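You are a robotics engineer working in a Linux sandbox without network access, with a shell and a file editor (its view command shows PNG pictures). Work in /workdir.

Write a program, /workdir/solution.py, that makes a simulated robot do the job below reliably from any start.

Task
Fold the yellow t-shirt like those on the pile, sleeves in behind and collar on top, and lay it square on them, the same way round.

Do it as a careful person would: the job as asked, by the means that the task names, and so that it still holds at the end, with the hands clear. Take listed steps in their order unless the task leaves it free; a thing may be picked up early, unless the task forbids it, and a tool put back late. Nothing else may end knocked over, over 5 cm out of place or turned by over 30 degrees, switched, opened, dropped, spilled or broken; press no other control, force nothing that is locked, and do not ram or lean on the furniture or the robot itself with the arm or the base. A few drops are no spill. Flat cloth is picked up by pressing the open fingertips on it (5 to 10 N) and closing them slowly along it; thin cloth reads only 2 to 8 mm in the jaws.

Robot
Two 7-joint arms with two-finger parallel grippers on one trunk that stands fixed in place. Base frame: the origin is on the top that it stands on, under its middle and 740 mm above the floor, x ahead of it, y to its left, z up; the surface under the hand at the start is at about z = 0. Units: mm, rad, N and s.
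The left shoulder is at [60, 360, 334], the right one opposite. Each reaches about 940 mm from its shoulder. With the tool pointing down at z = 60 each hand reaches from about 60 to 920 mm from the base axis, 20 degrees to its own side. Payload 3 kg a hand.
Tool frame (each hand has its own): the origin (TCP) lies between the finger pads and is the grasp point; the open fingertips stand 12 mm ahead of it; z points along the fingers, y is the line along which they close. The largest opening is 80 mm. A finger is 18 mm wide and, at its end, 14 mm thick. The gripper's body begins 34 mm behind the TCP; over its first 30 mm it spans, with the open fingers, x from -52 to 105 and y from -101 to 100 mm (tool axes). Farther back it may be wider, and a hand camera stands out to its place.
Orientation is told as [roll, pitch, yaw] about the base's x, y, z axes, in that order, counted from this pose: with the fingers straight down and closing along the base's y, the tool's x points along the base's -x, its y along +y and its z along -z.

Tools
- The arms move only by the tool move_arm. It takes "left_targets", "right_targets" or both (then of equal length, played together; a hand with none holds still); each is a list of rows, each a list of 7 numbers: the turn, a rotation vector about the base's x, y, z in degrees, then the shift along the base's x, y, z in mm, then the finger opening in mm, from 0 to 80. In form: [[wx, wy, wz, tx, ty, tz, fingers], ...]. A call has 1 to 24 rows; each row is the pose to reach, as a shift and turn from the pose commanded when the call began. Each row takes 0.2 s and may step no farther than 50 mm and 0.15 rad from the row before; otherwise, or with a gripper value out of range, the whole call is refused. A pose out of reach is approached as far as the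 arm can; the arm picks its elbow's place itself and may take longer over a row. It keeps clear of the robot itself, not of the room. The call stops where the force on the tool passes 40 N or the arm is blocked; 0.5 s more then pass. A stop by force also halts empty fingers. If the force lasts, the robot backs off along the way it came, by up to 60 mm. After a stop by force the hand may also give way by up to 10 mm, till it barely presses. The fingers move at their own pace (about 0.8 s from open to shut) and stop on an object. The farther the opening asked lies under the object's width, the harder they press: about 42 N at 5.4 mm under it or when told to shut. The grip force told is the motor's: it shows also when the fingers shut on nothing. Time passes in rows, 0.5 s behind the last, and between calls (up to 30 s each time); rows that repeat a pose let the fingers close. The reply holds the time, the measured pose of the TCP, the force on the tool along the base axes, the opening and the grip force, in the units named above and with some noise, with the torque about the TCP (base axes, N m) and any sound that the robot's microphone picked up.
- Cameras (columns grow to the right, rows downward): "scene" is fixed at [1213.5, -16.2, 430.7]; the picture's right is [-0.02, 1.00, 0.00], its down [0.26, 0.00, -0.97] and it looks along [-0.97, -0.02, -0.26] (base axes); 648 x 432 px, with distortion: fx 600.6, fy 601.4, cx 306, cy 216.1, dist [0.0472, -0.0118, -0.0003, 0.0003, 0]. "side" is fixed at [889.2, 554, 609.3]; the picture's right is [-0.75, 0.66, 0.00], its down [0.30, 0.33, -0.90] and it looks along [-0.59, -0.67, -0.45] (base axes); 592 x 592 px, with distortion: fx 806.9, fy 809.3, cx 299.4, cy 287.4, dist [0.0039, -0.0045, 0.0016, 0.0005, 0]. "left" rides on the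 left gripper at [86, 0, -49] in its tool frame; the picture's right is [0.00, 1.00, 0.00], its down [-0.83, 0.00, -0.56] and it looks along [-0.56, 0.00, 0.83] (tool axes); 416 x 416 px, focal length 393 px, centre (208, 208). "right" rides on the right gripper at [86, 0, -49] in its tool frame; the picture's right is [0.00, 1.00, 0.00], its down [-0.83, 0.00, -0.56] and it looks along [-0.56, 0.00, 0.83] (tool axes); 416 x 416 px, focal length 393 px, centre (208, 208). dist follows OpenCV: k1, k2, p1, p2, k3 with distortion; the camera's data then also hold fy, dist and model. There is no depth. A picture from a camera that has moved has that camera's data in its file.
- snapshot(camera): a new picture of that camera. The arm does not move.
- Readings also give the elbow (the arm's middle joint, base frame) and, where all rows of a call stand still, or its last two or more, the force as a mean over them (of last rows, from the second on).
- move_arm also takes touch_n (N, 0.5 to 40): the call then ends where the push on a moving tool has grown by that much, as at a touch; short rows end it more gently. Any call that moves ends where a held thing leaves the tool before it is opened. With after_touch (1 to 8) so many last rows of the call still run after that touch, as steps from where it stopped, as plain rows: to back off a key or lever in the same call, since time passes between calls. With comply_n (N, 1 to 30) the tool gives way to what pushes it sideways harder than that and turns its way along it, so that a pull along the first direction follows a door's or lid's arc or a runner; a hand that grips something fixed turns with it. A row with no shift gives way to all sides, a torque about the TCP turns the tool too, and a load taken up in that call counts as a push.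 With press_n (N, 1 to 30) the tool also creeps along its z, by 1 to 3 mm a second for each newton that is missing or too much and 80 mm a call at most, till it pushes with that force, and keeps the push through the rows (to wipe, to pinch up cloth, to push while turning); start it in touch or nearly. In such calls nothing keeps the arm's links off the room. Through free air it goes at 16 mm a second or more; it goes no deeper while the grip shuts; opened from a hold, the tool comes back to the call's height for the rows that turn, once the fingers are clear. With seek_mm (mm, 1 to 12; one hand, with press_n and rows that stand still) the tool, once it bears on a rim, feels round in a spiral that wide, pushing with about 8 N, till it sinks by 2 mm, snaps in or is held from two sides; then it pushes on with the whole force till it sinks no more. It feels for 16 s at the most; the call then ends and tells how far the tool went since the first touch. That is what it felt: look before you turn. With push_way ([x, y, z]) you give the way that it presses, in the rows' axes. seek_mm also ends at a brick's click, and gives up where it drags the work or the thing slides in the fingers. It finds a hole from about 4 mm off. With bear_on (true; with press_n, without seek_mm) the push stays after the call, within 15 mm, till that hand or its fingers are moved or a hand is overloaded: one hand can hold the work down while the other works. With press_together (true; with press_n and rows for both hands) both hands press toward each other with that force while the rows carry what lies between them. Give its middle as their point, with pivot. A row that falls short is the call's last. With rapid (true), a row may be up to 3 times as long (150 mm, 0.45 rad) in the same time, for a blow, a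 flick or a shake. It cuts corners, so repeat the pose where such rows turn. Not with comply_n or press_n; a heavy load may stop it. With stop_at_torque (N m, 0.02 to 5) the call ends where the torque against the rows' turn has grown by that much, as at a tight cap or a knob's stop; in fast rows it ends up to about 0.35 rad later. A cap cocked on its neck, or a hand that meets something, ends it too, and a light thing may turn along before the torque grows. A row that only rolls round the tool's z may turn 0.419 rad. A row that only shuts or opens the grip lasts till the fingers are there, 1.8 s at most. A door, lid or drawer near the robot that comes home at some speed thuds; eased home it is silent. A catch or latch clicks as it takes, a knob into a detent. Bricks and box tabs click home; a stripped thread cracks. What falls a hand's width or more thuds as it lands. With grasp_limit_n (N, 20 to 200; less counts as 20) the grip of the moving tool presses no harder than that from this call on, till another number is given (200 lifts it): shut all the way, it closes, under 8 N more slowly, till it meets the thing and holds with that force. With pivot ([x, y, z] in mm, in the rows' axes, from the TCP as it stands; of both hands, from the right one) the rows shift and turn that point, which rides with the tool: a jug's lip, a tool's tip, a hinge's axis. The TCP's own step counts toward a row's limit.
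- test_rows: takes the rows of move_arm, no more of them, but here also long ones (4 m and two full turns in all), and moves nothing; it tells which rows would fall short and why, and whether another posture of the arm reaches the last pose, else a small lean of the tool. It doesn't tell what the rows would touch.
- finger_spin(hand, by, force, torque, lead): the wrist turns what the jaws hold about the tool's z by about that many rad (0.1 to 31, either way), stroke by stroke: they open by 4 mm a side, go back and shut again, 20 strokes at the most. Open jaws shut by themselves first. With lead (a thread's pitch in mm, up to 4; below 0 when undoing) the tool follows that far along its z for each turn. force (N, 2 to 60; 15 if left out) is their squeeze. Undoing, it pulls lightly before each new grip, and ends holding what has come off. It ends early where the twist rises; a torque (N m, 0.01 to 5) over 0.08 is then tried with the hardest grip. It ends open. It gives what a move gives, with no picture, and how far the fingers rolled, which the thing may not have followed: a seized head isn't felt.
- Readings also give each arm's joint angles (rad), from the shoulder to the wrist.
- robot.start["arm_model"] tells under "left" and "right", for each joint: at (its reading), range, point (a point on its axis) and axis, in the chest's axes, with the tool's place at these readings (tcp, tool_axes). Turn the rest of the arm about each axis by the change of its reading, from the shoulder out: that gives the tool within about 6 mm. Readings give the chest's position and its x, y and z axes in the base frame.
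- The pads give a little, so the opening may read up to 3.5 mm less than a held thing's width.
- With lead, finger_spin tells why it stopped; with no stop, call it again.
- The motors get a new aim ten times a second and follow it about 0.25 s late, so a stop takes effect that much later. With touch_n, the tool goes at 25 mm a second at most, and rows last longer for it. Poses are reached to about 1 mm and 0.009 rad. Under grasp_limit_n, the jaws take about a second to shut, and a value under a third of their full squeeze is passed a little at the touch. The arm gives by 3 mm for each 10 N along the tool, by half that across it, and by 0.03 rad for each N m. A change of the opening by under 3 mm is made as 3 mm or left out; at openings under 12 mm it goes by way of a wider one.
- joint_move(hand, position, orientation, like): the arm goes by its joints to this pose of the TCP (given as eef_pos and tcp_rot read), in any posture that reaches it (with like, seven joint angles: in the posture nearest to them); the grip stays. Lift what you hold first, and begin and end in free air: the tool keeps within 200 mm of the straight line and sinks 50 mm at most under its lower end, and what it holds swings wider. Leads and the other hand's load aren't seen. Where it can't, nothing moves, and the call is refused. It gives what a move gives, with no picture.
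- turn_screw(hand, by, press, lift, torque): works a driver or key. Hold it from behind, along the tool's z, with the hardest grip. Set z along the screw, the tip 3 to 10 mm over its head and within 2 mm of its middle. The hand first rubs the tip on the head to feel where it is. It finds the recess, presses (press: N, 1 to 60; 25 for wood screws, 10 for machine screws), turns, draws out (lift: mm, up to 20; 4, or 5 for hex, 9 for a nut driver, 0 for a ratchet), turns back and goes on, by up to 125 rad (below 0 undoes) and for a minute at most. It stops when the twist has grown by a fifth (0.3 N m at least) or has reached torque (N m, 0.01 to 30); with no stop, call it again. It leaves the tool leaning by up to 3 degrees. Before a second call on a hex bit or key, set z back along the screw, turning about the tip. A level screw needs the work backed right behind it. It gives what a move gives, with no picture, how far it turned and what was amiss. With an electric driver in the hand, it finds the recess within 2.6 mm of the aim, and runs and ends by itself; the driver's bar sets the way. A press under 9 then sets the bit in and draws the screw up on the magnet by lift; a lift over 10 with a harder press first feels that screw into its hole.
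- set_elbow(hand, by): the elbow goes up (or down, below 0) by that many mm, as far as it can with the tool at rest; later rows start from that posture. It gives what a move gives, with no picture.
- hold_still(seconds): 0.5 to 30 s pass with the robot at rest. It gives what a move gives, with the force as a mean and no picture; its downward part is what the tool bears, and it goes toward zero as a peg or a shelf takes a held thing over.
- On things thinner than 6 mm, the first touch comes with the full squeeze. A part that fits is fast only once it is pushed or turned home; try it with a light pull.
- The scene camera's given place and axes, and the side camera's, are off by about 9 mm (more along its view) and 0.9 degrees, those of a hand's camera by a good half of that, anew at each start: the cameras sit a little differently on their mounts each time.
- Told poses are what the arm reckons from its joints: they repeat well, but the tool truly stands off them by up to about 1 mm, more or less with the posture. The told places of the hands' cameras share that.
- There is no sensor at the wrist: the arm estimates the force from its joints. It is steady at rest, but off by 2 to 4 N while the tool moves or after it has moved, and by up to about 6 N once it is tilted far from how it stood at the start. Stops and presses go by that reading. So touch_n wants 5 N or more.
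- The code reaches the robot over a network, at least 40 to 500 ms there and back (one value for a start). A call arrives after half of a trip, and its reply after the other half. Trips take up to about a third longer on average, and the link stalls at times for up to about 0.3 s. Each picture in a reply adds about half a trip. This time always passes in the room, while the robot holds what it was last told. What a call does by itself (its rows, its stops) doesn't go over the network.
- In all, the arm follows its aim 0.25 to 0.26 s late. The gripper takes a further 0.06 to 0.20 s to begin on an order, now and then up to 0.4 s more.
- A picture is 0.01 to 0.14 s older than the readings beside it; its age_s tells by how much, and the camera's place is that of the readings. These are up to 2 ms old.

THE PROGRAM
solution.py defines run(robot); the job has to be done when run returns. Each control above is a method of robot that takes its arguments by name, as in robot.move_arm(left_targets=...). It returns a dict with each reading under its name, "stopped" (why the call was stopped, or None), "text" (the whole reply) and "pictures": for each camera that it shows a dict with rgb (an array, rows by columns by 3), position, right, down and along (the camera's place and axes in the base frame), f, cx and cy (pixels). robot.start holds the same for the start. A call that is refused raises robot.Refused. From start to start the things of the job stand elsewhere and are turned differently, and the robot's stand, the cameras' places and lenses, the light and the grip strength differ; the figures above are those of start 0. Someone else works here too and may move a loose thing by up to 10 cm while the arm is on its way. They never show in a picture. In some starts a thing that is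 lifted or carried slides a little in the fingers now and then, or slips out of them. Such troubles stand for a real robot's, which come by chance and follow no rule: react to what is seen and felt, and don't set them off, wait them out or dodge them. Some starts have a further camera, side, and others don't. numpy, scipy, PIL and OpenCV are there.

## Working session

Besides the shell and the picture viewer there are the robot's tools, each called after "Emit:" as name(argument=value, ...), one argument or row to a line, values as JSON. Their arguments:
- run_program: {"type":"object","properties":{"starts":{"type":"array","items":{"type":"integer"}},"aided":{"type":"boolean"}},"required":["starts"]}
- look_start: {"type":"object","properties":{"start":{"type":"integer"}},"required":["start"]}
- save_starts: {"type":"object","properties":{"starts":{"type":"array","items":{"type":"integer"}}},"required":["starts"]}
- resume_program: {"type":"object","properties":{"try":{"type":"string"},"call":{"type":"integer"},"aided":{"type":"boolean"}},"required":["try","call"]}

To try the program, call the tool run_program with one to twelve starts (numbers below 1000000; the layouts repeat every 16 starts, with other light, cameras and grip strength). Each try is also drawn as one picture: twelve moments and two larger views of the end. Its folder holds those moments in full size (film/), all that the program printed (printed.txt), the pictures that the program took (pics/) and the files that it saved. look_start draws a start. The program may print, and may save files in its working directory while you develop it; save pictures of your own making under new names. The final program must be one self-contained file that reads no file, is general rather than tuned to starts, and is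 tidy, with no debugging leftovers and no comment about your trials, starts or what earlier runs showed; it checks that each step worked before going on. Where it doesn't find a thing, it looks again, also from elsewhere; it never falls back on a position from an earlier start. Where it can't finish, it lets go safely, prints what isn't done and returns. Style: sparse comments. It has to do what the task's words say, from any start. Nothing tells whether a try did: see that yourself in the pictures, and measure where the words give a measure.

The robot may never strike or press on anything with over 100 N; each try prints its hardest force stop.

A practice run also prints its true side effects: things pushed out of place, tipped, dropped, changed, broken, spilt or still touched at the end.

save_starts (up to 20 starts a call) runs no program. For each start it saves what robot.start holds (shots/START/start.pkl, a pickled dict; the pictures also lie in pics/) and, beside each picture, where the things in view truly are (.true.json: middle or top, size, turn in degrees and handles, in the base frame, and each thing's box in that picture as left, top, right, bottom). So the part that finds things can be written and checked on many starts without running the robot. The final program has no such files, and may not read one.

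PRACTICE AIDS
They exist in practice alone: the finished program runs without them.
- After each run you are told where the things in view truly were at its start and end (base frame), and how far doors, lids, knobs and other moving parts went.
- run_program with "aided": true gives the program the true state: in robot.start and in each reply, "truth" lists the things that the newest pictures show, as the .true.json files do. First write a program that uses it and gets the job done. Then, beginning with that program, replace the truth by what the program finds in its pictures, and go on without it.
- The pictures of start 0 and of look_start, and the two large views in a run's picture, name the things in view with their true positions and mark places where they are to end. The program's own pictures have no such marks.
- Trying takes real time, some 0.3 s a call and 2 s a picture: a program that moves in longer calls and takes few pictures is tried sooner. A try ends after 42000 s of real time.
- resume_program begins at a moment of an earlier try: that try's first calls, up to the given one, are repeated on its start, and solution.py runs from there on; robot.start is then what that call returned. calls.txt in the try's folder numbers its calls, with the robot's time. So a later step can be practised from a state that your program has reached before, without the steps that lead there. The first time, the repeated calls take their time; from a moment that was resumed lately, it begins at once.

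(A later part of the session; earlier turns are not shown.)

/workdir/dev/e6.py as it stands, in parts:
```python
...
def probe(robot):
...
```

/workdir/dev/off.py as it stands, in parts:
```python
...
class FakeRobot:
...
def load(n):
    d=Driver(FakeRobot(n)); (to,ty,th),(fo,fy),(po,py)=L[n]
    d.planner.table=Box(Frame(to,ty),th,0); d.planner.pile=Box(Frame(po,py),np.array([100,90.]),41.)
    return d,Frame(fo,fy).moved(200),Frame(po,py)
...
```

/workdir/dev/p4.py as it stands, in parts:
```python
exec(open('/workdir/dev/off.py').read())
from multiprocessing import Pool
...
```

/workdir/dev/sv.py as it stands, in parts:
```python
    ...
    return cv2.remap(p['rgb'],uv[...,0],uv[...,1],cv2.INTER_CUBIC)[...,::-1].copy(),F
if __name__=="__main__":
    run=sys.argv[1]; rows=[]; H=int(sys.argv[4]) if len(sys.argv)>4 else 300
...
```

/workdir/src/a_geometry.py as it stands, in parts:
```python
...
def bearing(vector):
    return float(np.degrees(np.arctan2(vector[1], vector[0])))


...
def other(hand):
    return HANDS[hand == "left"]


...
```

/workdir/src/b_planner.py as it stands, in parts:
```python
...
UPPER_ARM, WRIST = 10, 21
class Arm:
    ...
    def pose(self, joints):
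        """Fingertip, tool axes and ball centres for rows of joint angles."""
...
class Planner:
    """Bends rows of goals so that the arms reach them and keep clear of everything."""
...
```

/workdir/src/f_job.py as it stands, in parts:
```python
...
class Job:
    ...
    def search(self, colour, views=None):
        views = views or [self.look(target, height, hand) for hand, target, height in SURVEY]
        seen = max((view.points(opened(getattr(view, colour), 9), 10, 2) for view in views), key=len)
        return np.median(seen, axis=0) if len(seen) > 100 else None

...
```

```bash
cd /workdir && cat > dev/probe.py <<'EOF'
exec(open('/workdir/dev/off.py').read())
import collections,re
def data():
    D=[]
    for f in sorted(glob.glob('/workdir/runs/017_start*/probe.pkl')):
        n=int(f.split('start')[1].split('/')[0])
        for e in pickle.load(open(f,'rb')): e['n']=n; D.append(e)
    return D
if __name__=="__main__":
    D=data(); P=Planner(FakeRobot(0).start)
    print(len(D),collections.Counter((e['kind'],re.sub(r'[\d.]+','#',e['text'][0].split('(')[-1])[:70] if e['text'] else None) for e in D).most_common())
    for kind in ('other','own','mast'):
        rows=[]
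        for e in D:
            if e['kind']!=kind or not e['text'] or not re.search('meet|clear',e['text'][0]): continue
            h=e['hand']; a=P.arms[h]; b=a.pose(e['q'][h][None])[2][0]; o=P.arms[other(h)].pose(e['q'][other(h)][None])[2][0]; r=a.radius
            g=np.linalg.norm(b[:,None]-o,axis=-1)-r[:,None]-r
            w=np.linalg.norm(b[WRIST:,None]-b[:UPPER_ARM],axis=-1)-r[WRIST:,None]-r[:UPPER_ARM]
            m=np.linalg.norm(b[UPPER_ARM:,:2],axis=1)-r[UPPER_ARM:]; mm=np.minimum(m-22,np.maximum(m-75,b[UPPER_ARM:,2]-r[UPPER_ARM:]-130))
            c=[(g.min(),'oth',np.unravel_index(g.argmin(),g.shape)),(w.min(),'own',(np.unravel_index(w.argmin(),w.shape)[0]+WRIST,np.unravel_index(w.argmin(),w.shape)[1])),(mm.min(),'mast',(mm.argmin()+UPPER_ARM,0))]
            x=min(c,key=lambda t:t[0]); rows.append((x[0],x[1],tuple(map(int,x[2])),e))
        gs=np.array([r[0] for r in rows]); print(kind,len(rows),np.percentile(gs,[0,10,25,50,75,90,100]).round())
        for r in sorted(rows,key=lambda r:-r[0])[:22]: print('  ',round(r[0]),r[1],r[2],r[3]['hand'],r[3]['tip'].round(),'yaw',round(bearing(r[3]['rot'][:,1])-90),r[3]['text'][0].split('(')[-1][:70])
EOF
python3 dev/probe.py
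```

```text
674 [((np.str_('other'), 'row #: the arm would meet the other arm; short by # mm and # rad)'), 213), ((np.str_('other'), "row #: the arm would meet the robot's body; short by # mm and # rad)"), 159), ((np.str_('own'), '# is at the shoulder); short by # mm and # rad)'), 90), ((np.str_('mast'), "row #: the arm would meet the robot's body; short by # mm and # rad)"), 78), ((np.str_('mast'), None), 74), ((np.str_('own'), "row #: the arm would meet the robot's body; short by # mm and # rad)"), 57), ((np.str_('mast'), '# is at the shoulder); short by # mm and # rad)'), 3)]
other 372 [-57. -10.  -0.   6.  12.  22.  36.]
   36 oth (26, 1) right [191. 234.  40.] yaw -113 row 8: the arm would meet the robot's body; short by 12.0 mm and 0.0 r
   36 oth (35, 1) right [151. 171.  40.] yaw -80 row 7: the arm would meet the robot's body; short by 20.0 mm and 0.0 r
   35 oth (35, 1) left [ 204. -207.   70.] yaw 33 row 7: the arm would meet the robot's body; short by 20.0 mm and 0.0 r
   32 oth (30, 1) left [ 195. -219.   40.] yaw -47 row 7: the arm would meet the robot's body; short by 5.0 mm and 0.0 ra
   32 oth (35, 1) right [158. 198.  25.] yaw -29 row 8: the arm would meet the robot's body; short by 19.0 mm and 0.0 r
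   32 oth (32, 1) right [187. 197.  70.] yaw -150 row 7: the arm would meet the robot's body; short by 16.0 mm and 0.0 r
   32 oth (35, 1) right [162. 210.  25.] yaw -87 row 8: the arm would meet the robot's body; short by 11.0 mm and 0.0 r
   32 oth (26, 1) right [239. 283.  26.] yaw -78 row 7: the arm would meet the robot's body; short by 5.0 mm and 0.0 ra
   31 oth (21, 6) right [254. 261.  70.] yaw -6 row 6: the arm would meet the robot's body; short by 7.0 mm and 0.0 ra
   31 oth (19, 6) right [229. 236.  70.] yaw -136 row 7: the arm would meet the robot's body; short by 19.0 mm and 0.0 r
   30 oth (35, 1) right [152. 199.  40.] yaw -86 row 8: the arm would meet the robot's body; short by 15.0 mm and 0.0 r
   30 oth (29, 1) left [ 201. -227.   24.] yaw -234 row 7: the arm would meet the robot's body; short by 4.0 mm and 0.0 ra
   30 oth (21, 6) right [205. 201.  40.] yaw 31 row 6: the arm would meet the robot's body; short by 5.0 mm and 0.0 ra
   30 oth (29, 1) right [184. 218.  39.] yaw 9 row 8: the arm would meet the robot's body; short by 19.0 mm and 0.0 r
   29 oth (19, 6) left [ 137. -189.   25.] yaw -224 row 8: the arm would meet the robot's body; short by 18.0 mm and 0.0 r
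   29 oth (35, 1) left [ 153. -184.   70.] yaw 71 row 7: the arm would meet the robot's body; short by 9.0 mm and 0.0 ra
   29 oth (21, 6) right [201. 255.  40.] yaw -81 row 8: the arm would meet the robot's body; short by 6.0 mm and 0.0 ra
   29 mast (18, 0) left [ 175. -185.   69.] yaw -20 row 7: the arm would meet the robot's body; short by 19.0 mm and 0.0 r
   28 oth (35, 0) left [ 215. -235.   25.] yaw 11 row 7: the arm would meet the robot's body; short by 9.0 mm and 0.0 ra
   28 oth (29, 1) left [ 261. -299.   70.] yaw -253 row 7: the arm would meet the robot's body; short by 20.0 mm and 0.0 r
   28 oth (19, 6) left [ 239. -242.   40.] yaw 39 row 6: the arm would meet the robot's body; short by 4.0 mm and 0.0 ra
   28 oth (30, 0) right [183. 193.  26.] yaw -130 row 7: the arm would meet the robot's body; short by 18.0 mm and 0.0 r
own 57 [ -7.   4.  13.  21.  64. 116. 139.]
   139 own (21, 4) left [384. 405. 160.] yaw -50 row 4: the arm would meet the robot's body; short by 8.0 mm and 0.0 ra
   125 own (22, 4) left [291. 201. 111.] yaw -228 row 7: the arm would meet the robot's body; short by 20.0 mm and 0.0 r
   122 own (22, 4) right [ 341. -370.  160.] yaw -151 row 7: the arm would meet the robot's body; short by 21.0 mm and 0.0 r
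   121 own (22, 6) right [ 286. -389.   70.] yaw -183 row 9: the arm would meet the robot's body; short by 8.0 mm and 0.0 ra
   116 own (23, 4) left [331. 351. 160.] yaw -200 row 7: the arm would meet the robot's body; short by 10.0 mm and 0.0 r
   116 own (23, 4) left [327. 323. 160.] yaw -199 row 7: the arm would meet the robot's body; short by 10.0 mm and 0.0 r
   116 own (23, 4) left [261. 180. 160.] yaw -239 row 7: the arm would meet the robot's body; short by 10.0 mm and 0.0 r
   97 own (32, 2) right [ 259. -232.  111.] yaw -115 row 9: the arm would meet the robot's body; short by 16.0 mm and 0.0 r
   94 mast (29, 0) left [235. 143. 111.] yaw -234 row 7: the arm would meet the robot's body; short by 19.0 mm and 0.0 r
   92 own (24, 4) left [381. 388. 230.] yaw -116 row 5: the arm would meet the robot's body; short by 22.0 mm and 0.0 r
   91 own (32, 0) left [302. 302.  40.] yaw -166 row 8: the arm would meet the robot's body; short by 10.0 mm and 0.0 r
   89 own (24, 4) left [309. 299. 160.] yaw -160 row 8: the arm would meet the robot's body; short by 16.0 mm and 0.0 r
   76 own (29, 4) right [ 334. -395.  231.] yaw 53 row 7: the arm would meet the robot's body; short by 16.0 mm and 0.0 r
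   75 own (23, 4) left [199. 244. 160.] yaw -225 row 12: the arm would meet the robot's body; short by 21.0 mm and 0.0 
   64 mast (33, 0) right [ 158. -142.  160.] yaw -247 row 9: the arm would meet the robot's body; short by 19.0 mm and 0.0 r
   39 mast (12, 0) left [305. 354. 230.] yaw 57 row 8: the arm would meet the robot's body; short by 6.0 mm and 0.0 ra
   32 own (31, 0) left [192. 209.  25.] yaw 21 row 11: the arm would meet the robot's body; short by 20.0 mm and 0.0 
   32 own (34, 0) left [169. 243.  24.] yaw -217 row 13: the arm would meet the robot's body; short by 20.0 mm and 0.0 
   31 mast (12, 0) left [324. 337. 160.] yaw -123 row 7: the arm would meet the robot's body; short by 5.0 mm and 0.0 ra
   30 own (35, 0) left [150. 206.  26.] yaw -15 row 12: the arm would meet the robot's body; short by 19.0 mm and 0.0 
   30 own (29, 1) left [217. 250.  41.] yaw 21 row 11: the arm would meet the robot's body; short by 11.0 mm and 0.0 
   27 own (26, 1) right [ 243. -309.   26.] yaw -47 row 11: the arm would meet the robot's body; short by 10.0 mm and 0.0 
mast 78 [-63. -48. -44. -33. -22. -16.  -5.]
   -5 mast (19, 0) right [ 88. -37. 145.] yaw -64 row 12: the arm would meet the robot's body; short by 6.0 mm and 0.0 r
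   -11 mast (19, 0) left [ 94.  53. 145.] yaw 65 row 12: the arm would meet the robot's body; short by 18.0 mm and 0.0 
   -13 mast (35, 0) right [ 82. -37. 144.] yaw -3 row 13: the arm would meet the robot's body; short by 20.0 mm and 0.0 
   -14 mast (35, 0) left [110.  40.  76.] yaw 14 row 11: the arm would meet the robot's body; short by 6.0 mm and 0.0 r
   -15 mast (35, 0) left [108.  27. 105.] yaw 3 row 12: the arm would meet the robot's body; short by 21.0 mm and 0.0 
   -15 mast (35, 0) right [ 99. -41.  75.] yaw -64 row 12: the arm would meet the robot's body; short by 17.0 mm and 0.0 
   -16 mast (35, 0) left [107.  12.  75.] yaw -9 row 12: the arm would meet the robot's body; short by 17.0 mm and 0.0 
   -16 mast (35, 0) left [122.  18. 105.] yaw 8 row 11: the arm would meet the robot's body; short by 14.0 mm and 0.0 
   -16 mast (26, 0) right [ 90. -67. 106.] yaw -127 row 12: the arm would meet the robot's body; short by 22.0 mm and 0.0 
   -16 mast (35, 0) left [121.  19.  75.] yaw 29 row 11: the arm would meet the robot's body; short by 12.0 mm and 0.0 
   -17 mast (29, 0) left [108. -26. 105.] yaw 89 row 12: the arm would meet the robot's body; short by 21.0 mm and 0.0 
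   -18 mast (31, 0) left [111. -35.  75.] yaw 86 row 11: the arm would meet the robot's body; short by 6.0 mm and 0.0 r
   -19 mast (27, 0) right [ 92. -44.  61.] yaw -124 row 12: the arm would meet the robot's body; short by 11.0 mm and 0.0 
   -19 mast (26, 0) right [ 98. -47. 105.] yaw -107 row 12: the arm would meet the robot's body; short by 19.0 mm and 0.0 
   -19 mast (35, 0) left [ 99.  50. 105.] yaw 31 row 12: the arm would meet the robot's body; short by 21.0 mm and 0.0 
   -20 mast (33, 0) left [ 73. -30. 145.] yaw -260 row 13: the arm would meet the robot's body; short by 9.0 mm and 0.0 r
   -20 mast (19, 0) right [119.  -5. 144.] yaw -50 row 11: the arm would meet the robot's body; short by 9.0 mm and 0.0 r
   -21 mast (34, 0) right [78. 35. 75.] yaw -118 row 13: the arm would meet the robot's body; short by 15.0 mm and 0.0 
   -21 mast (29, 0) right [108.  12. 106.] yaw -255 row 12: the arm would meet the robot's body; short by 19.0 mm and 0.0 
   -22 mast (30, 0) left [ 83. -22.  60.] yaw -78 row 13: the arm would meet the robot's body; short by 16.0 mm and 0.0 
   -23 mast (19, 0) left [115. -39. 104.] yaw 83 row 11: the arm would meet the robot's body; short by 13.0 mm and 0.0 
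   -24 mast (17, 0) right [74. 44. 60.] yaw -51 row 13: the arm would meet the robot's body; short by 16.0 mm and 0.0 
```

```bash
cd /workdir && cat > dev/probe2.py <<'EOF'
__name__='x'; exec(open('/workdir/dev/probe.py').read())
D=data(); P=Planner(FakeRobot(0).start)
for e in D:
    if e['kind']!='own' or not e['text'] or 'body' not in e['text'][0]: continue
    h=e['hand']; a=P.arms[h]; b=a.pose(e['q'][h][None])[2][0]; r=a.radius
    w=np.linalg.norm(b[WRIST:,None]-b[:UPPER_ARM],axis=-1)-r[WRIST:,None]-r[:UPPER_ARM]
    if w.min()>36: print(round(w.min()),h,e['tip'].round(),'elbow',b[10:14].round().tolist(),e['q'][h].round(2),e['text'][0][55:120])
print(D[0]['text'])
import json; print(FakeRobot(0).start['arm_model']['left']['range'])
E=[e for e in D if e['kind']=='other' and e['text'] and 'other arm' in e['text'][0]]
print(E[0]['text'])
EOF
python3 dev/probe2.py; grep -B1 -A2 "out of reach" runs/016_start*/log.txt | grep -v start11 | cut -c1-330 | sed 's/left joints.*\]//'
```

```text
116 left [261. 180. 160.] elbow [[147.0, 631.0, 503.0], [124.0, 603.0, 543.0], [100.0, 574.0, 584.0], [216.0, 551.0, 527.0]] [ 1.53 -0.97 -1.1   3.04 -1.04  1.02 -2.75] n: row 7 (row 7: the arm would meet the robot's body; short by 10
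139 left [384. 405. 160.] elbow [[-27.0, 492.0, 625.0], [-12.0, 442.0, 642.0], [3.0, 392.0, 659.0], [81.0, 489.0, 619.0]] [ 0.34 -0.5  -0.69  3.03 -1.22  0.41 -0.1 ] n: row 4 (row 4: the arm would meet the robot's body; short by 8.
88 left [324. 337. 160.] elbow [[-72.0, 148.0, 551.0], [-72.0, 116.0, 506.0], [-72.0, 84.0, 462.0], [32.0, 120.0, 534.0]] [-0.8  -1.1   1.16  3.04  1.16  1.18 -2.86] n: row 7 (row 7: the arm would meet the robot's body; short by 5.
116 left [331. 351. 160.] elbow [[-46.0, 624.0, 503.0], [-46.0, 587.0, 544.0], [-46.0, 550.0, 584.0], [58.0, 607.0, 527.0]] [ 0.84 -0.97 -1.1   3.03 -1.04  1.01 -2.76] n: row 7 (row 7: the arm would meet the robot's body; short by 10
125 left [291. 201. 111.] elbow [[130.0, 540.0, 603.0], [113.0, 494.0, 627.0], [96.0, 448.0, 651.0], [209.0, 468.0, 588.0]] [ 1.41 -0.51 -1.12  3.03 -0.97  0.56 -2.75] n: row 7 (row 7: the arm would meet the robot's body; short by 20
75 left [199. 244. 160.] elbow [[177.0, 665.0, 388.0], [157.0, 654.0, 438.0], [138.0, 643.0, 488.0], [246.0, 593.0, 431.0]] [ 1.64 -1.33 -1.22  3.03 -0.97  1.63 -2.41] n: row 12 (row 12: the arm would meet the robot's body; short by 
89 left [309. 299. 160.] elbow [[11.0, 652.0, 482.0], [2.0, 619.0, 525.0], [-6.0, 585.0, 568.0], [109.0, 614.0, 511.0]] [ 1.07 -1.04 -1.12  3.03 -1.03  1.13 -1.85] n: row 8 (row 8: the arm would meet the robot's body; short by 16
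91 left [302. 302.  40.] elbow [[163.0, 436.0, 640.0], [169.0, 381.0, 641.0], [174.0, 326.0, 643.0], [249.0, 412.0, 578.0]] [-0.45  0.09  0.35  3.04 -1.14  0.04 -1.85] n: row 8 (row 8: the arm would meet the robot's body; short by 10
77 left [324. 318. 160.] elbow [[-93.0, 132.0, 519.0], [-93.0, 106.0, 470.0], [-93.0, 80.0, 422.0], [9.0, 100.0, 502.0]] [-0.76 -1.22  1.22  3.03  1.24  1.27  0.42] n: row 7 (row 7: the arm would meet the robot's body; short by 6.
116 left [327. 323. 160.] elbow [[-18.0, 632.0, 506.0], [-22.0, 595.0, 546.0], [-26.0, 557.0, 586.0], [84.0, 604.0, 530.0]] [ 0.94 -0.96 -1.09  3.04 -1.03  1.01 -2.64] n: row 7 (row 7: the arm would meet the robot's body; short by 10
97 right [ 259. -232.  111.] elbow [[123.0, -581.0, 572.0], [108.0, -538.0, 603.0], [93.0, -496.0, 634.0], [205.0, -511.0, 567.0]] [-1.73  0.66  1.97  3.03 -0.84  0.86 -3.18] an: row 9 (row 9: the arm would meet the robot's body; short by 1
122 right [ 341. -370.  160.] elbow [[-59.0, -604.0, 524.0], [-55.0, -564.0, 562.0], [-50.0, -524.0, 600.0], [47.0, -593.0, 544.0]] [ 0.74 -0.9  -1.07  3.03 -1.04  0.92 -3.  ] an: row 7 (row 7: the arm would meet the robot's body; short by 2
79 right [ 158. -142.  160.] elbow [[280.0, -561.0, 479.0], [246.0, -552.0, 522.0], [212.0, -544.0, 564.0], [298.0, -459.0, 512.0]] [ 2.06 -1.06 -1.08  3.04 -1.05  1.29 -0.  ] an: row 9 (row 9: the arm would meet the robot's body; short by 1
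67 left [305. 354. 230.] elbow [[-125.0, 144.0, 504.0], [-107.0, 111.0, 463.0], [-90.0, 78.0, 423.0], [-20.0, 124.0, 524.0]] [-0.77 -1.32  0.86  3.03  0.9   1.4   0.3 ] n: row 8 (row 8: the arm would meet the robot's body; short by 6.
125 left [235. 143. 111.] elbow [[178.0, 513.0, 603.0], [148.0, 473.0, 627.0], [119.0, 434.0, 652.0], [233.0, 421.0, 588.0]] [ 1.69 -0.51 -1.11  3.03 -0.96  0.57 -2.57] n: row 7 (row 7: the arm would meet the robot's body; short by 19
92 left [381. 388. 230.] elbow [[-103.0, 596.0, 500.0], [-106.0, 555.0, 536.0], [-109.0, 515.0, 573.0], [-3.0, 586.0, 542.0]] [ 0.62 -1.05 -0.88  3.04 -1.17  0.91 -1.29] n: row 5 (row 5: the arm would meet the robot's body; short by 22
99 left [314. 361. 110.] elbow [[-12.0, 125.0, 556.0], [-21.0, 97.0, 509.0], [-30.0, 68.0, 463.0], [86.0, 105.0, 514.0]] [-0.97 -1.02  1.41  3.03  1.32  1.09 -3.3 ] n: row 8 (row 8: the arm would meet the robot's body; short by 14
76 right [ 334. -395.  231.] elbow [[-98.0, -648.0, 373.0], [-114.0, -623.0, 419.0], [-131.0, -597.0, 465.0], [-12.0, -646.0, 440.0]] [ 0.76 -1.44 -0.99  3.03 -1.14  1.42 -0.24] an: row 7 (row 7: the arm would meet the robot's body; short by 1
121 right [ 286. -389.   70.] elbow [[15.0, -552.0, 600.0], [42.0, -510.0, 623.0], [69.0, -468.0, 647.0], [118.0, -561.0, 568.0]] [-2.26  0.44  1.68  3.03 -0.56  0.58 -3.08] an: row 9 (row 9: the arm would meet the robot's body; short by 8
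[]
[[-2.86234, 2.86234], [-1.72788, 1.72788], [-2.86234, 2.86234], [0.10472, 3.03687], [-2.86234, 2.86234], [-0.57596, 3.12414], [-3.64774, 2.07694]]
['right hand out of reach, approached as far as the arm can: row 8 (row 8: the arm would meet the other arm; short by 16.0 mm and 0.0 rad)']
--
--
--
--
runs/016_start12/log.txt-       l [276.9, -467.2, 68.8] [   0.  -24. -117.] F [2.4, 0.1, -0.5] op 80.0 q [ 1.17  1.38  0.28  0.62  0.04  0.87 -0.88]
runs/016_start12/log.txt:#166 move_arm 3 7 square_up/slide/settle t=389.4 (31s)  left hand out of reach, approached as far as the arm can: row 3 (row 3: the arm is stretched; short by 0.0 mm and 0.0 rad) 
runs/016_start12/log.txt-       l [277.3, -468.6, 64.5] [   0.  -24. -117.] F [2.5, 2.45, 1.79] op 80.0 q [ 1.18  1.44  0.28  0.52  0.04  0.9  -0.88]
runs/016_start12/log.txt-#167 move_arm 3 7 square_up/slide/settle t=390.8 (31s)  
--
runs/016_start12/log.txt-       l [281.3, -462.2, 62.9] [  -0.  -23. -119.] F [0.9, 0.6, 6.7] op 80.0 q [ 1.2   1.53  0.29  0.35  0.03  1.01 -0.92]
runs/016_start12/log.txt:#169 move_arm 7  square_up/slide/lift t=393.5 (20s)  left hand out of reach, approached as far as the arm can: row 2 (row 2: the arm would meet the other arm; short by 4.0 mm and 0.017 rad) 
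runs/016_start12/log.txt-       l [281.8, -459.6, 109.3] [  -3.  -25. -119.] F [2.4, 0.5, -1.6] op 80.0 q [ 1.19  1.52  0.32  0.24  0.06  1.15 -0.94]
runs/016_start12/log.txt-MOVE FAILED square_up/slide/lift
runs/016_start12/log.txt:#170 move_arm 24  square_up/slide/lift t=395.0 (1s)  left hand out of reach, approached as far as the arm can: row 3 (row 3: the arm would meet the other arm; short by 4.0 mm and 0.017 rad)  right joints allow a turn about the tool's z of: [1
runs/016_start12/log.txt-       l [285.2, -441.2, 114.4] [ -10.  -25. -114.] F [1.9, 0.7, -3.3] op 80.0 q [ 1.18  1.58  0.35  0.11  0.1   1.29 -0.9 ]
runs/016_start12/log.txt-       r [401.5, -432.1, 351.1] [  2.   2. -20.] F [-1.2, -0.5, 1.2] op 79.4 q [-0.26 -0.63  0.03  2.61  0.06  1.19  0.09]
runs/016_start12/log.txt-MOVE FAILED square_up/slide/lift
runs/016_start12/log.txt:#171 move_arm 9  square_up/slide/lift t=396.0 (1s)  left hand out of reach, approached as far as the arm can: row 1 (row 1: the arm would meet the other arm; short by 8.0 mm and 0.122 rad) 
runs/016_start12/log.txt-       l [285.2, -441.3, 114.6] [ -10.  -25. -114.] F [2.0, 0.7, -3.2] op 80.0 q [ 1.18  1.58  0.35  0.11  0.1   1.29 -0.9 ]
runs/016_start12/log.txt-MOVE FAILED square_up/slide/lift
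runs/016_start12/log.txt:#172 move_arm 24  square_up/slide/lift t=397.2 (1s)  left hand out of reach, approached as far as the arm can: row 1 (row 1: the arm would meet the other arm; short by 9.0 mm and 0.105 rad)  right joints allow a turn about the tool's z of: [1
runs/016_start12/log.txt-       l [285.2, -441.2, 114.6] [ -10.  -25. -114.] F [1.8, 0.6, -3.1] op 80.0 q [ 1.18  1.58  0.35  0.11  0.1   1.29 -0.9 ]
runs/016_start12/log.txt-       r [401.5, -431.4, 350.5] [  3.   2. -18.] F [0.8, -2.0, 2.0] op 79.4 q [-0.25 -0.63  0.01  2.61  0.07  1.19  0.05]
runs/016_start12/log.txt-MOVE FAILED square_up/slide/lift
runs/016_start12/log.txt:#173 move_arm 9  withdraw/lift t=398.1 (1s)  left hand out of reach, approached as far as the arm can: row 1 (row 1: the arm would meet the other arm; short by 8.0 mm and 0.122 rad) 
runs/016_start12/log.txt-       l [285.3, -441.2, 114.5] [ -10.  -25. -114.] F [1.8, 0.7, -3.1] op 80.0 q [ 1.18  1.58  0.35  0.11  0.1   1.29 -0.9 ]
runs/016_start12/log.txt-MOVE FAILED withdraw/lift
runs/016_start12/log.txt:#174 move_arm 24  withdraw/lift t=399.2 (1s)  left hand out of reach, approached as far as the arm can: row 1 (row 1: the arm would meet the other arm; short by 10.0 mm and 0.105 rad) right hand out of reach, approached as far as the arm can: row 1 (row 1: the arm would meet the other arm; short by 1.0 m
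runs/016_start12/log.txt-       l [285.3, -441.2, 114.6] [ -10.  -25. -114.] F [1.9, 0.8, -3.2] op 80.0 q [ 1.18  1.58  0.35  0.11  0.1   1.29 -0.9 ]
runs/016_start12/log.txt-       r [401.4, -431.4, 350.4] [  3.   2. -18.] F [0.6, -2.2, 2.1] op 79.4 q [-0.25 -0.63  0.01  2.61  0.07  1.19  0.06]
runs/016_start12/log.txt-MOVE FAILED withdraw/lift
runs/016_start12/log.txt:#175 move_arm 9  withdraw/lift t=400.3 (1s)  left hand out of reach, approached as far as the arm can: row 1 (row 1: the arm would meet the other arm; short by 8.0 mm and 0.122 rad) 
runs/016_start12/log.txt-       l [285.3, -441.2, 114.6] [ -10.  -25. -114.] F [1.9, 0.6, -3.0] op 80.0 q [ 1.18  1.58  0.35  0.11  0.1   1.29 -0.9 ]
runs/016_start12/log.txt-MOVE FAILED withdraw/lift
runs/016_start12/log.txt:#176 move_arm 23  withdraw/lift t=401.4 (1s)  left hand out of reach, approached as far as the arm can: row 1 (row 1: the arm would meet the other arm; short by 10.0 mm and 0.105 rad) right hand out of reach, approached as far as the arm can: row 1 (row 1: the arm would meet the other arm; short by 1.0 m
runs/016_start12/log.txt-       l [285.3, -441.2, 114.5] [ -10.  -25. -114.] F [1.9, 0.8, -3.3] op 80.0 q [ 1.18  1.58  0.35  0.11  0.1   1.29 -0.9 ]
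runs/016_start12/log.txt-       r [401.4, -431.4, 350.4] [  3.   2. -18.] F [0.7, -2.0, 2.0] op 79.4 q [-0.25 -0.63  0.01  2.61  0.07  1.19  0.06]
--
runs/016_start15/log.txt-       r [383.4, -319.9, 32.5] [-12. -10. 148.] F [0.1, 1.5, 1.2] op 3.0 q [ 0.04  0.24  0.15  2.78  1.17  0.26 -3.54]
runs/016_start15/log.txt:#108 move_arm 7  fold_in_half/perform t=258.4 (61s)  left hand out of reach, approached as far as the arm can: row 6 (row 6: the arm would meet the robot's body; short by 6.0 mm and 0.017 rad)  right joints allow a turn about the tool's z of: [
runs/016_start15/log.txt-       l [235.7, -278.3, 28.7] [ -1.  -8. -32.] F [0.2, 1.4, -0.1] op 30.1 q [ 1.27  0.76  0.03  1.82 -0.25  0.46  0.95]
runs/016_start15/log.txt-       r [355.8, -365.7, 28.3] [ -0. -10. 148.] F [-0.2, -0.4, -1.3] op 30.0 q [ 0.22  0.21 -0.14  2.87  0.6   0.25 -3.1 ]
--
runs/016_start3/log.txt-       r [443.7, 224.4, 221.4] [-32. -11.  70.] F [1.6, 1.8, 0.6] op 6.1 q [ 1.58  0.55 -0.58  1.8  -0.4   0.64  0.23]
runs/016_start3/log.txt:#139 move_arm 24  lay_on_pile/perform t=323.8 (136s)  right hand out of reach, approached as far as the arm can: row 22 (row 22: the arm would meet the robot's body; short by 6.0 mm and 0.017 rad)  right joints allow a turn about the tool's z 
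runs/016_start3/log.txt-       l [319.0, 443.1, 72.8] [   2.  -10. -113.] F [0.9, 1.5, -0.9] op 37.7 q [ 1.59  0.16 -1.76  2.98  0.92  0.42 -3.03]
runs/016_start3/log.txt-       r [262.9, 300.6, 73.8] [-3. -6. 67.] F [2.0, 0.3, 0.1] op 38.1 q [ 1.39  0.74 -0.12  1.71  0.01  0.59  0.13]
runs/016_start3/log.txt-MOVE FAILED lay_on_pile/perform
runs/016_start3/log.txt:#140 move_arm 8  lay_on_pile/perform/lift t=325.2 (5s)  right hand out of reach, approached as far as the arm can: row 3 (row 3: the arm would meet the other arm; short by 11.0 mm and 0.07 rad)  right joints allow a turn about the tool's z of: [
runs/016_start3/log.txt-       l [319.6, 443.0, 143.3] [   2.  -13. -113.] F [0.3, 0.6, -1.5] op 37.7 q [ 1.88  0.64 -2.08  2.96  0.97  0.96 -3.06]
runs/016_start3/log.txt-       r [263.8, 299.1, 132.5] [  0. -11.  68.] F [1.0, -0.1, -0.6] op 38.1 q [ 1.34  0.6  -0.07  1.82  0.05  0.53  0.05]
```

View /workdir/start0/pics/000_scene.png

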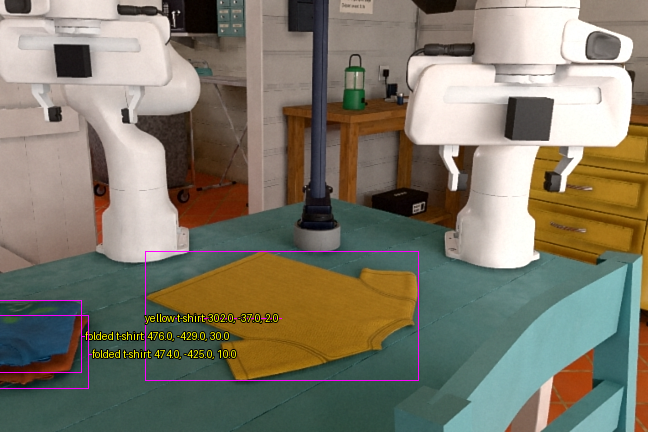

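```bash
cd /workdir && cat > dev/probe3.py <<'EOF'
__name__='x'; exec(open('/workdir/dev/probe.py').read())
D=data(); P=Planner(FakeRobot(0).start); T=collections.defaultdict(list)
for e in D:
    if e['kind']=='mast' or not e['text'] or 'meet' not in e['text'][0] or e['q'][e['hand']][3]>3.0: continue
    h=e['hand']; a=P.arms[h]; b=a.pose(e['q'][h][None])[2][0]; o=P.arms[other(h)].pose(e['q'][other(h)][None])[2][0]; r=a.radius
    g=np.linalg.norm(b[:,None]-o,axis=-1)-r[:,None]-r
    w=np.linalg.norm(b[WRIST:,None]-b[:UPPER_ARM],axis=-1)-r[WRIST:,None]-r[:UPPER_ARM]
    if g.min()<w.min(): i,j=np.unravel_index(g.argmin(),g.shape); T[int(j)].append((g.min(),int(i)))
    else: i,j=np.unravel_index(w.argmin(),w.shape); T[int(j)].append((w.min(),int(i)+WRIST))
for j in sorted(T):
    v=np.array(T[j]); print(j,len(v),np.percentile(v[:,0],[0,25,50,75,90,100]).round(),[(int(g),int(i)) for g,i in v[np.argsort(-v[:,0])[:6]]])
EOF
python3 dev/probe3.py
```

```text
0 36 [-6.  3. 17. 27. 29. 32.] [(31, 34), (30, 35), (29, 35), (29, 35), (28, 35), (28, 35)]
1 53 [-2.  7. 26. 32. 33. 36.] [(35, 26), (35, 35), (34, 35), (34, 35), (33, 30), (33, 30)]
2 36 [-19.  -4.   1.   5.   9.  56.] [(55, 33), (19, 29), (15, 32), (9, 33), (9, 26), (7, 35)]
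3 11 [-30. -16.  -8.  -2.   4.  10.] [(9, 29), (3, 33), (0, 21), (-3, 29), (-3, 26), (-8, 19)]
4 4 [11. 18. 20. 20. 21. 21.] [(21, 21), (20, 21), (19, 21), (11, 21)]
6 249 [-19.   3.   7.  13.  21.  69.] [(69, 26), (30, 21), (30, 19), (30, 21), (28, 19), (28, 21)]
19 3 [-1. -1.  0.  2.  2.  3.] [(2, 21), (0, 21), (-1, 21)]
26 1 [-0. -0. -0. -0. -0. -0.] [(0, 22)]
```

```bash
cd /workdir && grep -B3 -A2 "STOP" runs/016_start*/log.txt | sed 's/left joints.*\]//; s/right joints.*\]//; s/runs.016_//' | cut -c1-260; grep -h STATION runs/016_start12/log.txt
```

```text
start12/log.txt-#39 move_arm 3 7 fold_sides/bring/slide/settle t=94.7 (29s)  
start12/log.txt-       l [372.6, 108.1, 14.9] [ -0.   0. -83.] F [2.8, -0.4, 2.0] op 80.0 q [ 0.67  0.38  0.    2.66 -0.02  0.1  -0.76]
start12/log.txt-       r [436.4, -133.5, 14.6] [-0. -0.  6.] F [-5.1, -3.7, 17.7] op 80.0 q [ 0.55  0.43 -0.    2.55  0.    0.16  0.44]
start12/log.txt:#40 move_arm 7 7 fold_sides/bring/slide t=95.7 (22s) STOP stopped in row 2 (left hand): the force on the tool passed its limit at 63 N (the readings are from after the stop); the commanded pose is now the measured one 
start12/log.txt-       l [373.1, 107.9, 14.5] [ -0.   0. -83.] F [1.1, 1.1, 3.5] op 80.0 q [ 0.66  0.39  0.01  2.66 -0.01  0.1  -0.76]
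start12/log.txt-       r [436.6, -134.0, 15.6] [-0. -0.  6.] F [-0.9, 0.7, 2.4] op 80.0 q [ 0.55  0.43 -0.    2.55  0.    0.16  0.44]
--
start12/log.txt-#41 move_arm 3 7 fold_sides/bring/slide/settle t=97.0 (38s)  
start12/log.txt-       l [373.0, 107.9, 14.1] [ -0.  -0. -83.] F [0.5, 4.5, 20.4] op 80.0 q [ 0.66  0.39  0.01  2.66 -0.02  0.1  -0.76]
start12/log.txt-       r [436.4, -133.2, 15.1] [0. 0. 6.] F [0.3, 0.4, 5.0] op 80.0 q [0.54 0.43 0.   2.55 0.   0.17 0.44]
start12/log.txt:#42 move_arm 7 7 fold_sides/bring/slide t=98.3 (35s) STOP stopped in row 3 (left hand): the force on the tool passed its limit at 60 N (the readings are from after the stop); the commanded pose is now the measured one 
start12/log.txt-       l [394.3, 95.6, 14.8] [  0.   0. -83.] F [0.2, 0.0, 1.9] op 80.0 q [ 0.66  0.41  0.    2.58 -0.02  0.15 -0.75]
start12/log.txt-       r [458.2, -145.5, 15.4] [0. 0. 5.] F [-1.9, 0.3, 1.7] op 80.0 q [0.49 0.44 0.   2.51 0.   0.19 0.4 ]
--
start3/log.txt-#131 move_arm 3 8 lay_on_pile/perform/settle t=301.8 (47s)  
start3/log.txt-       l [360.6, 100.9, 18.1] [   7.   -3. -115.] F [-0.6, -0.9, 7.8] op 62.1 q [ 0.63  0.39  0.14  2.73  0.3  -0.12 -1.55]
start3/log.txt-       r [296.5, -29.6, 18.5] [-7. -6. 64.] F [-1.0, 0.4, 8.1] op 62.1 q [ 1.15  0.41 -0.3   2.65 -0.78 -0.04  0.55]
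start3/log.txt:#132 move_arm 14 8 lay_on_pile/perform t=305.4 (117s) STOP stopped in row 14 (left hand): the force on the tool passed its limit at 49 N (the readings are from after the stop); the commanded pose is now the measured one 
start3/log.txt-       l [382.5, 91.0, 17.6] [  14.   -4. -116.] F [-0.5, 1.8, 1.3] op 7.3 q [ 0.57  0.46  0.17  2.71  0.26 -0.3  -1.55]
start3/log.txt-       r [320.1, -39.4, 19.5] [-14.  -6.  64.] F [0.5, 1.6, 4.8] op 6.3 q [ 1.48  0.48 -0.63  2.63 -0.84 -0.07  0.66]
STATION [288. -43.] 15 -> [378. -93.] 15 26s
STATION [379. -92.] 14 -> [379. -92.] 14 2s
STATION [375. -89.] 13 -> [375. -89.] 73 17s
STATION [373. -86.] 73 -> [373. -86.] 73 1s
STATION [ 346. -181.] -106 -> [ 340. -140.] 33 1s
STATION [ 338. -141.] 30 -> [ 338. -141.] 30 1s
```

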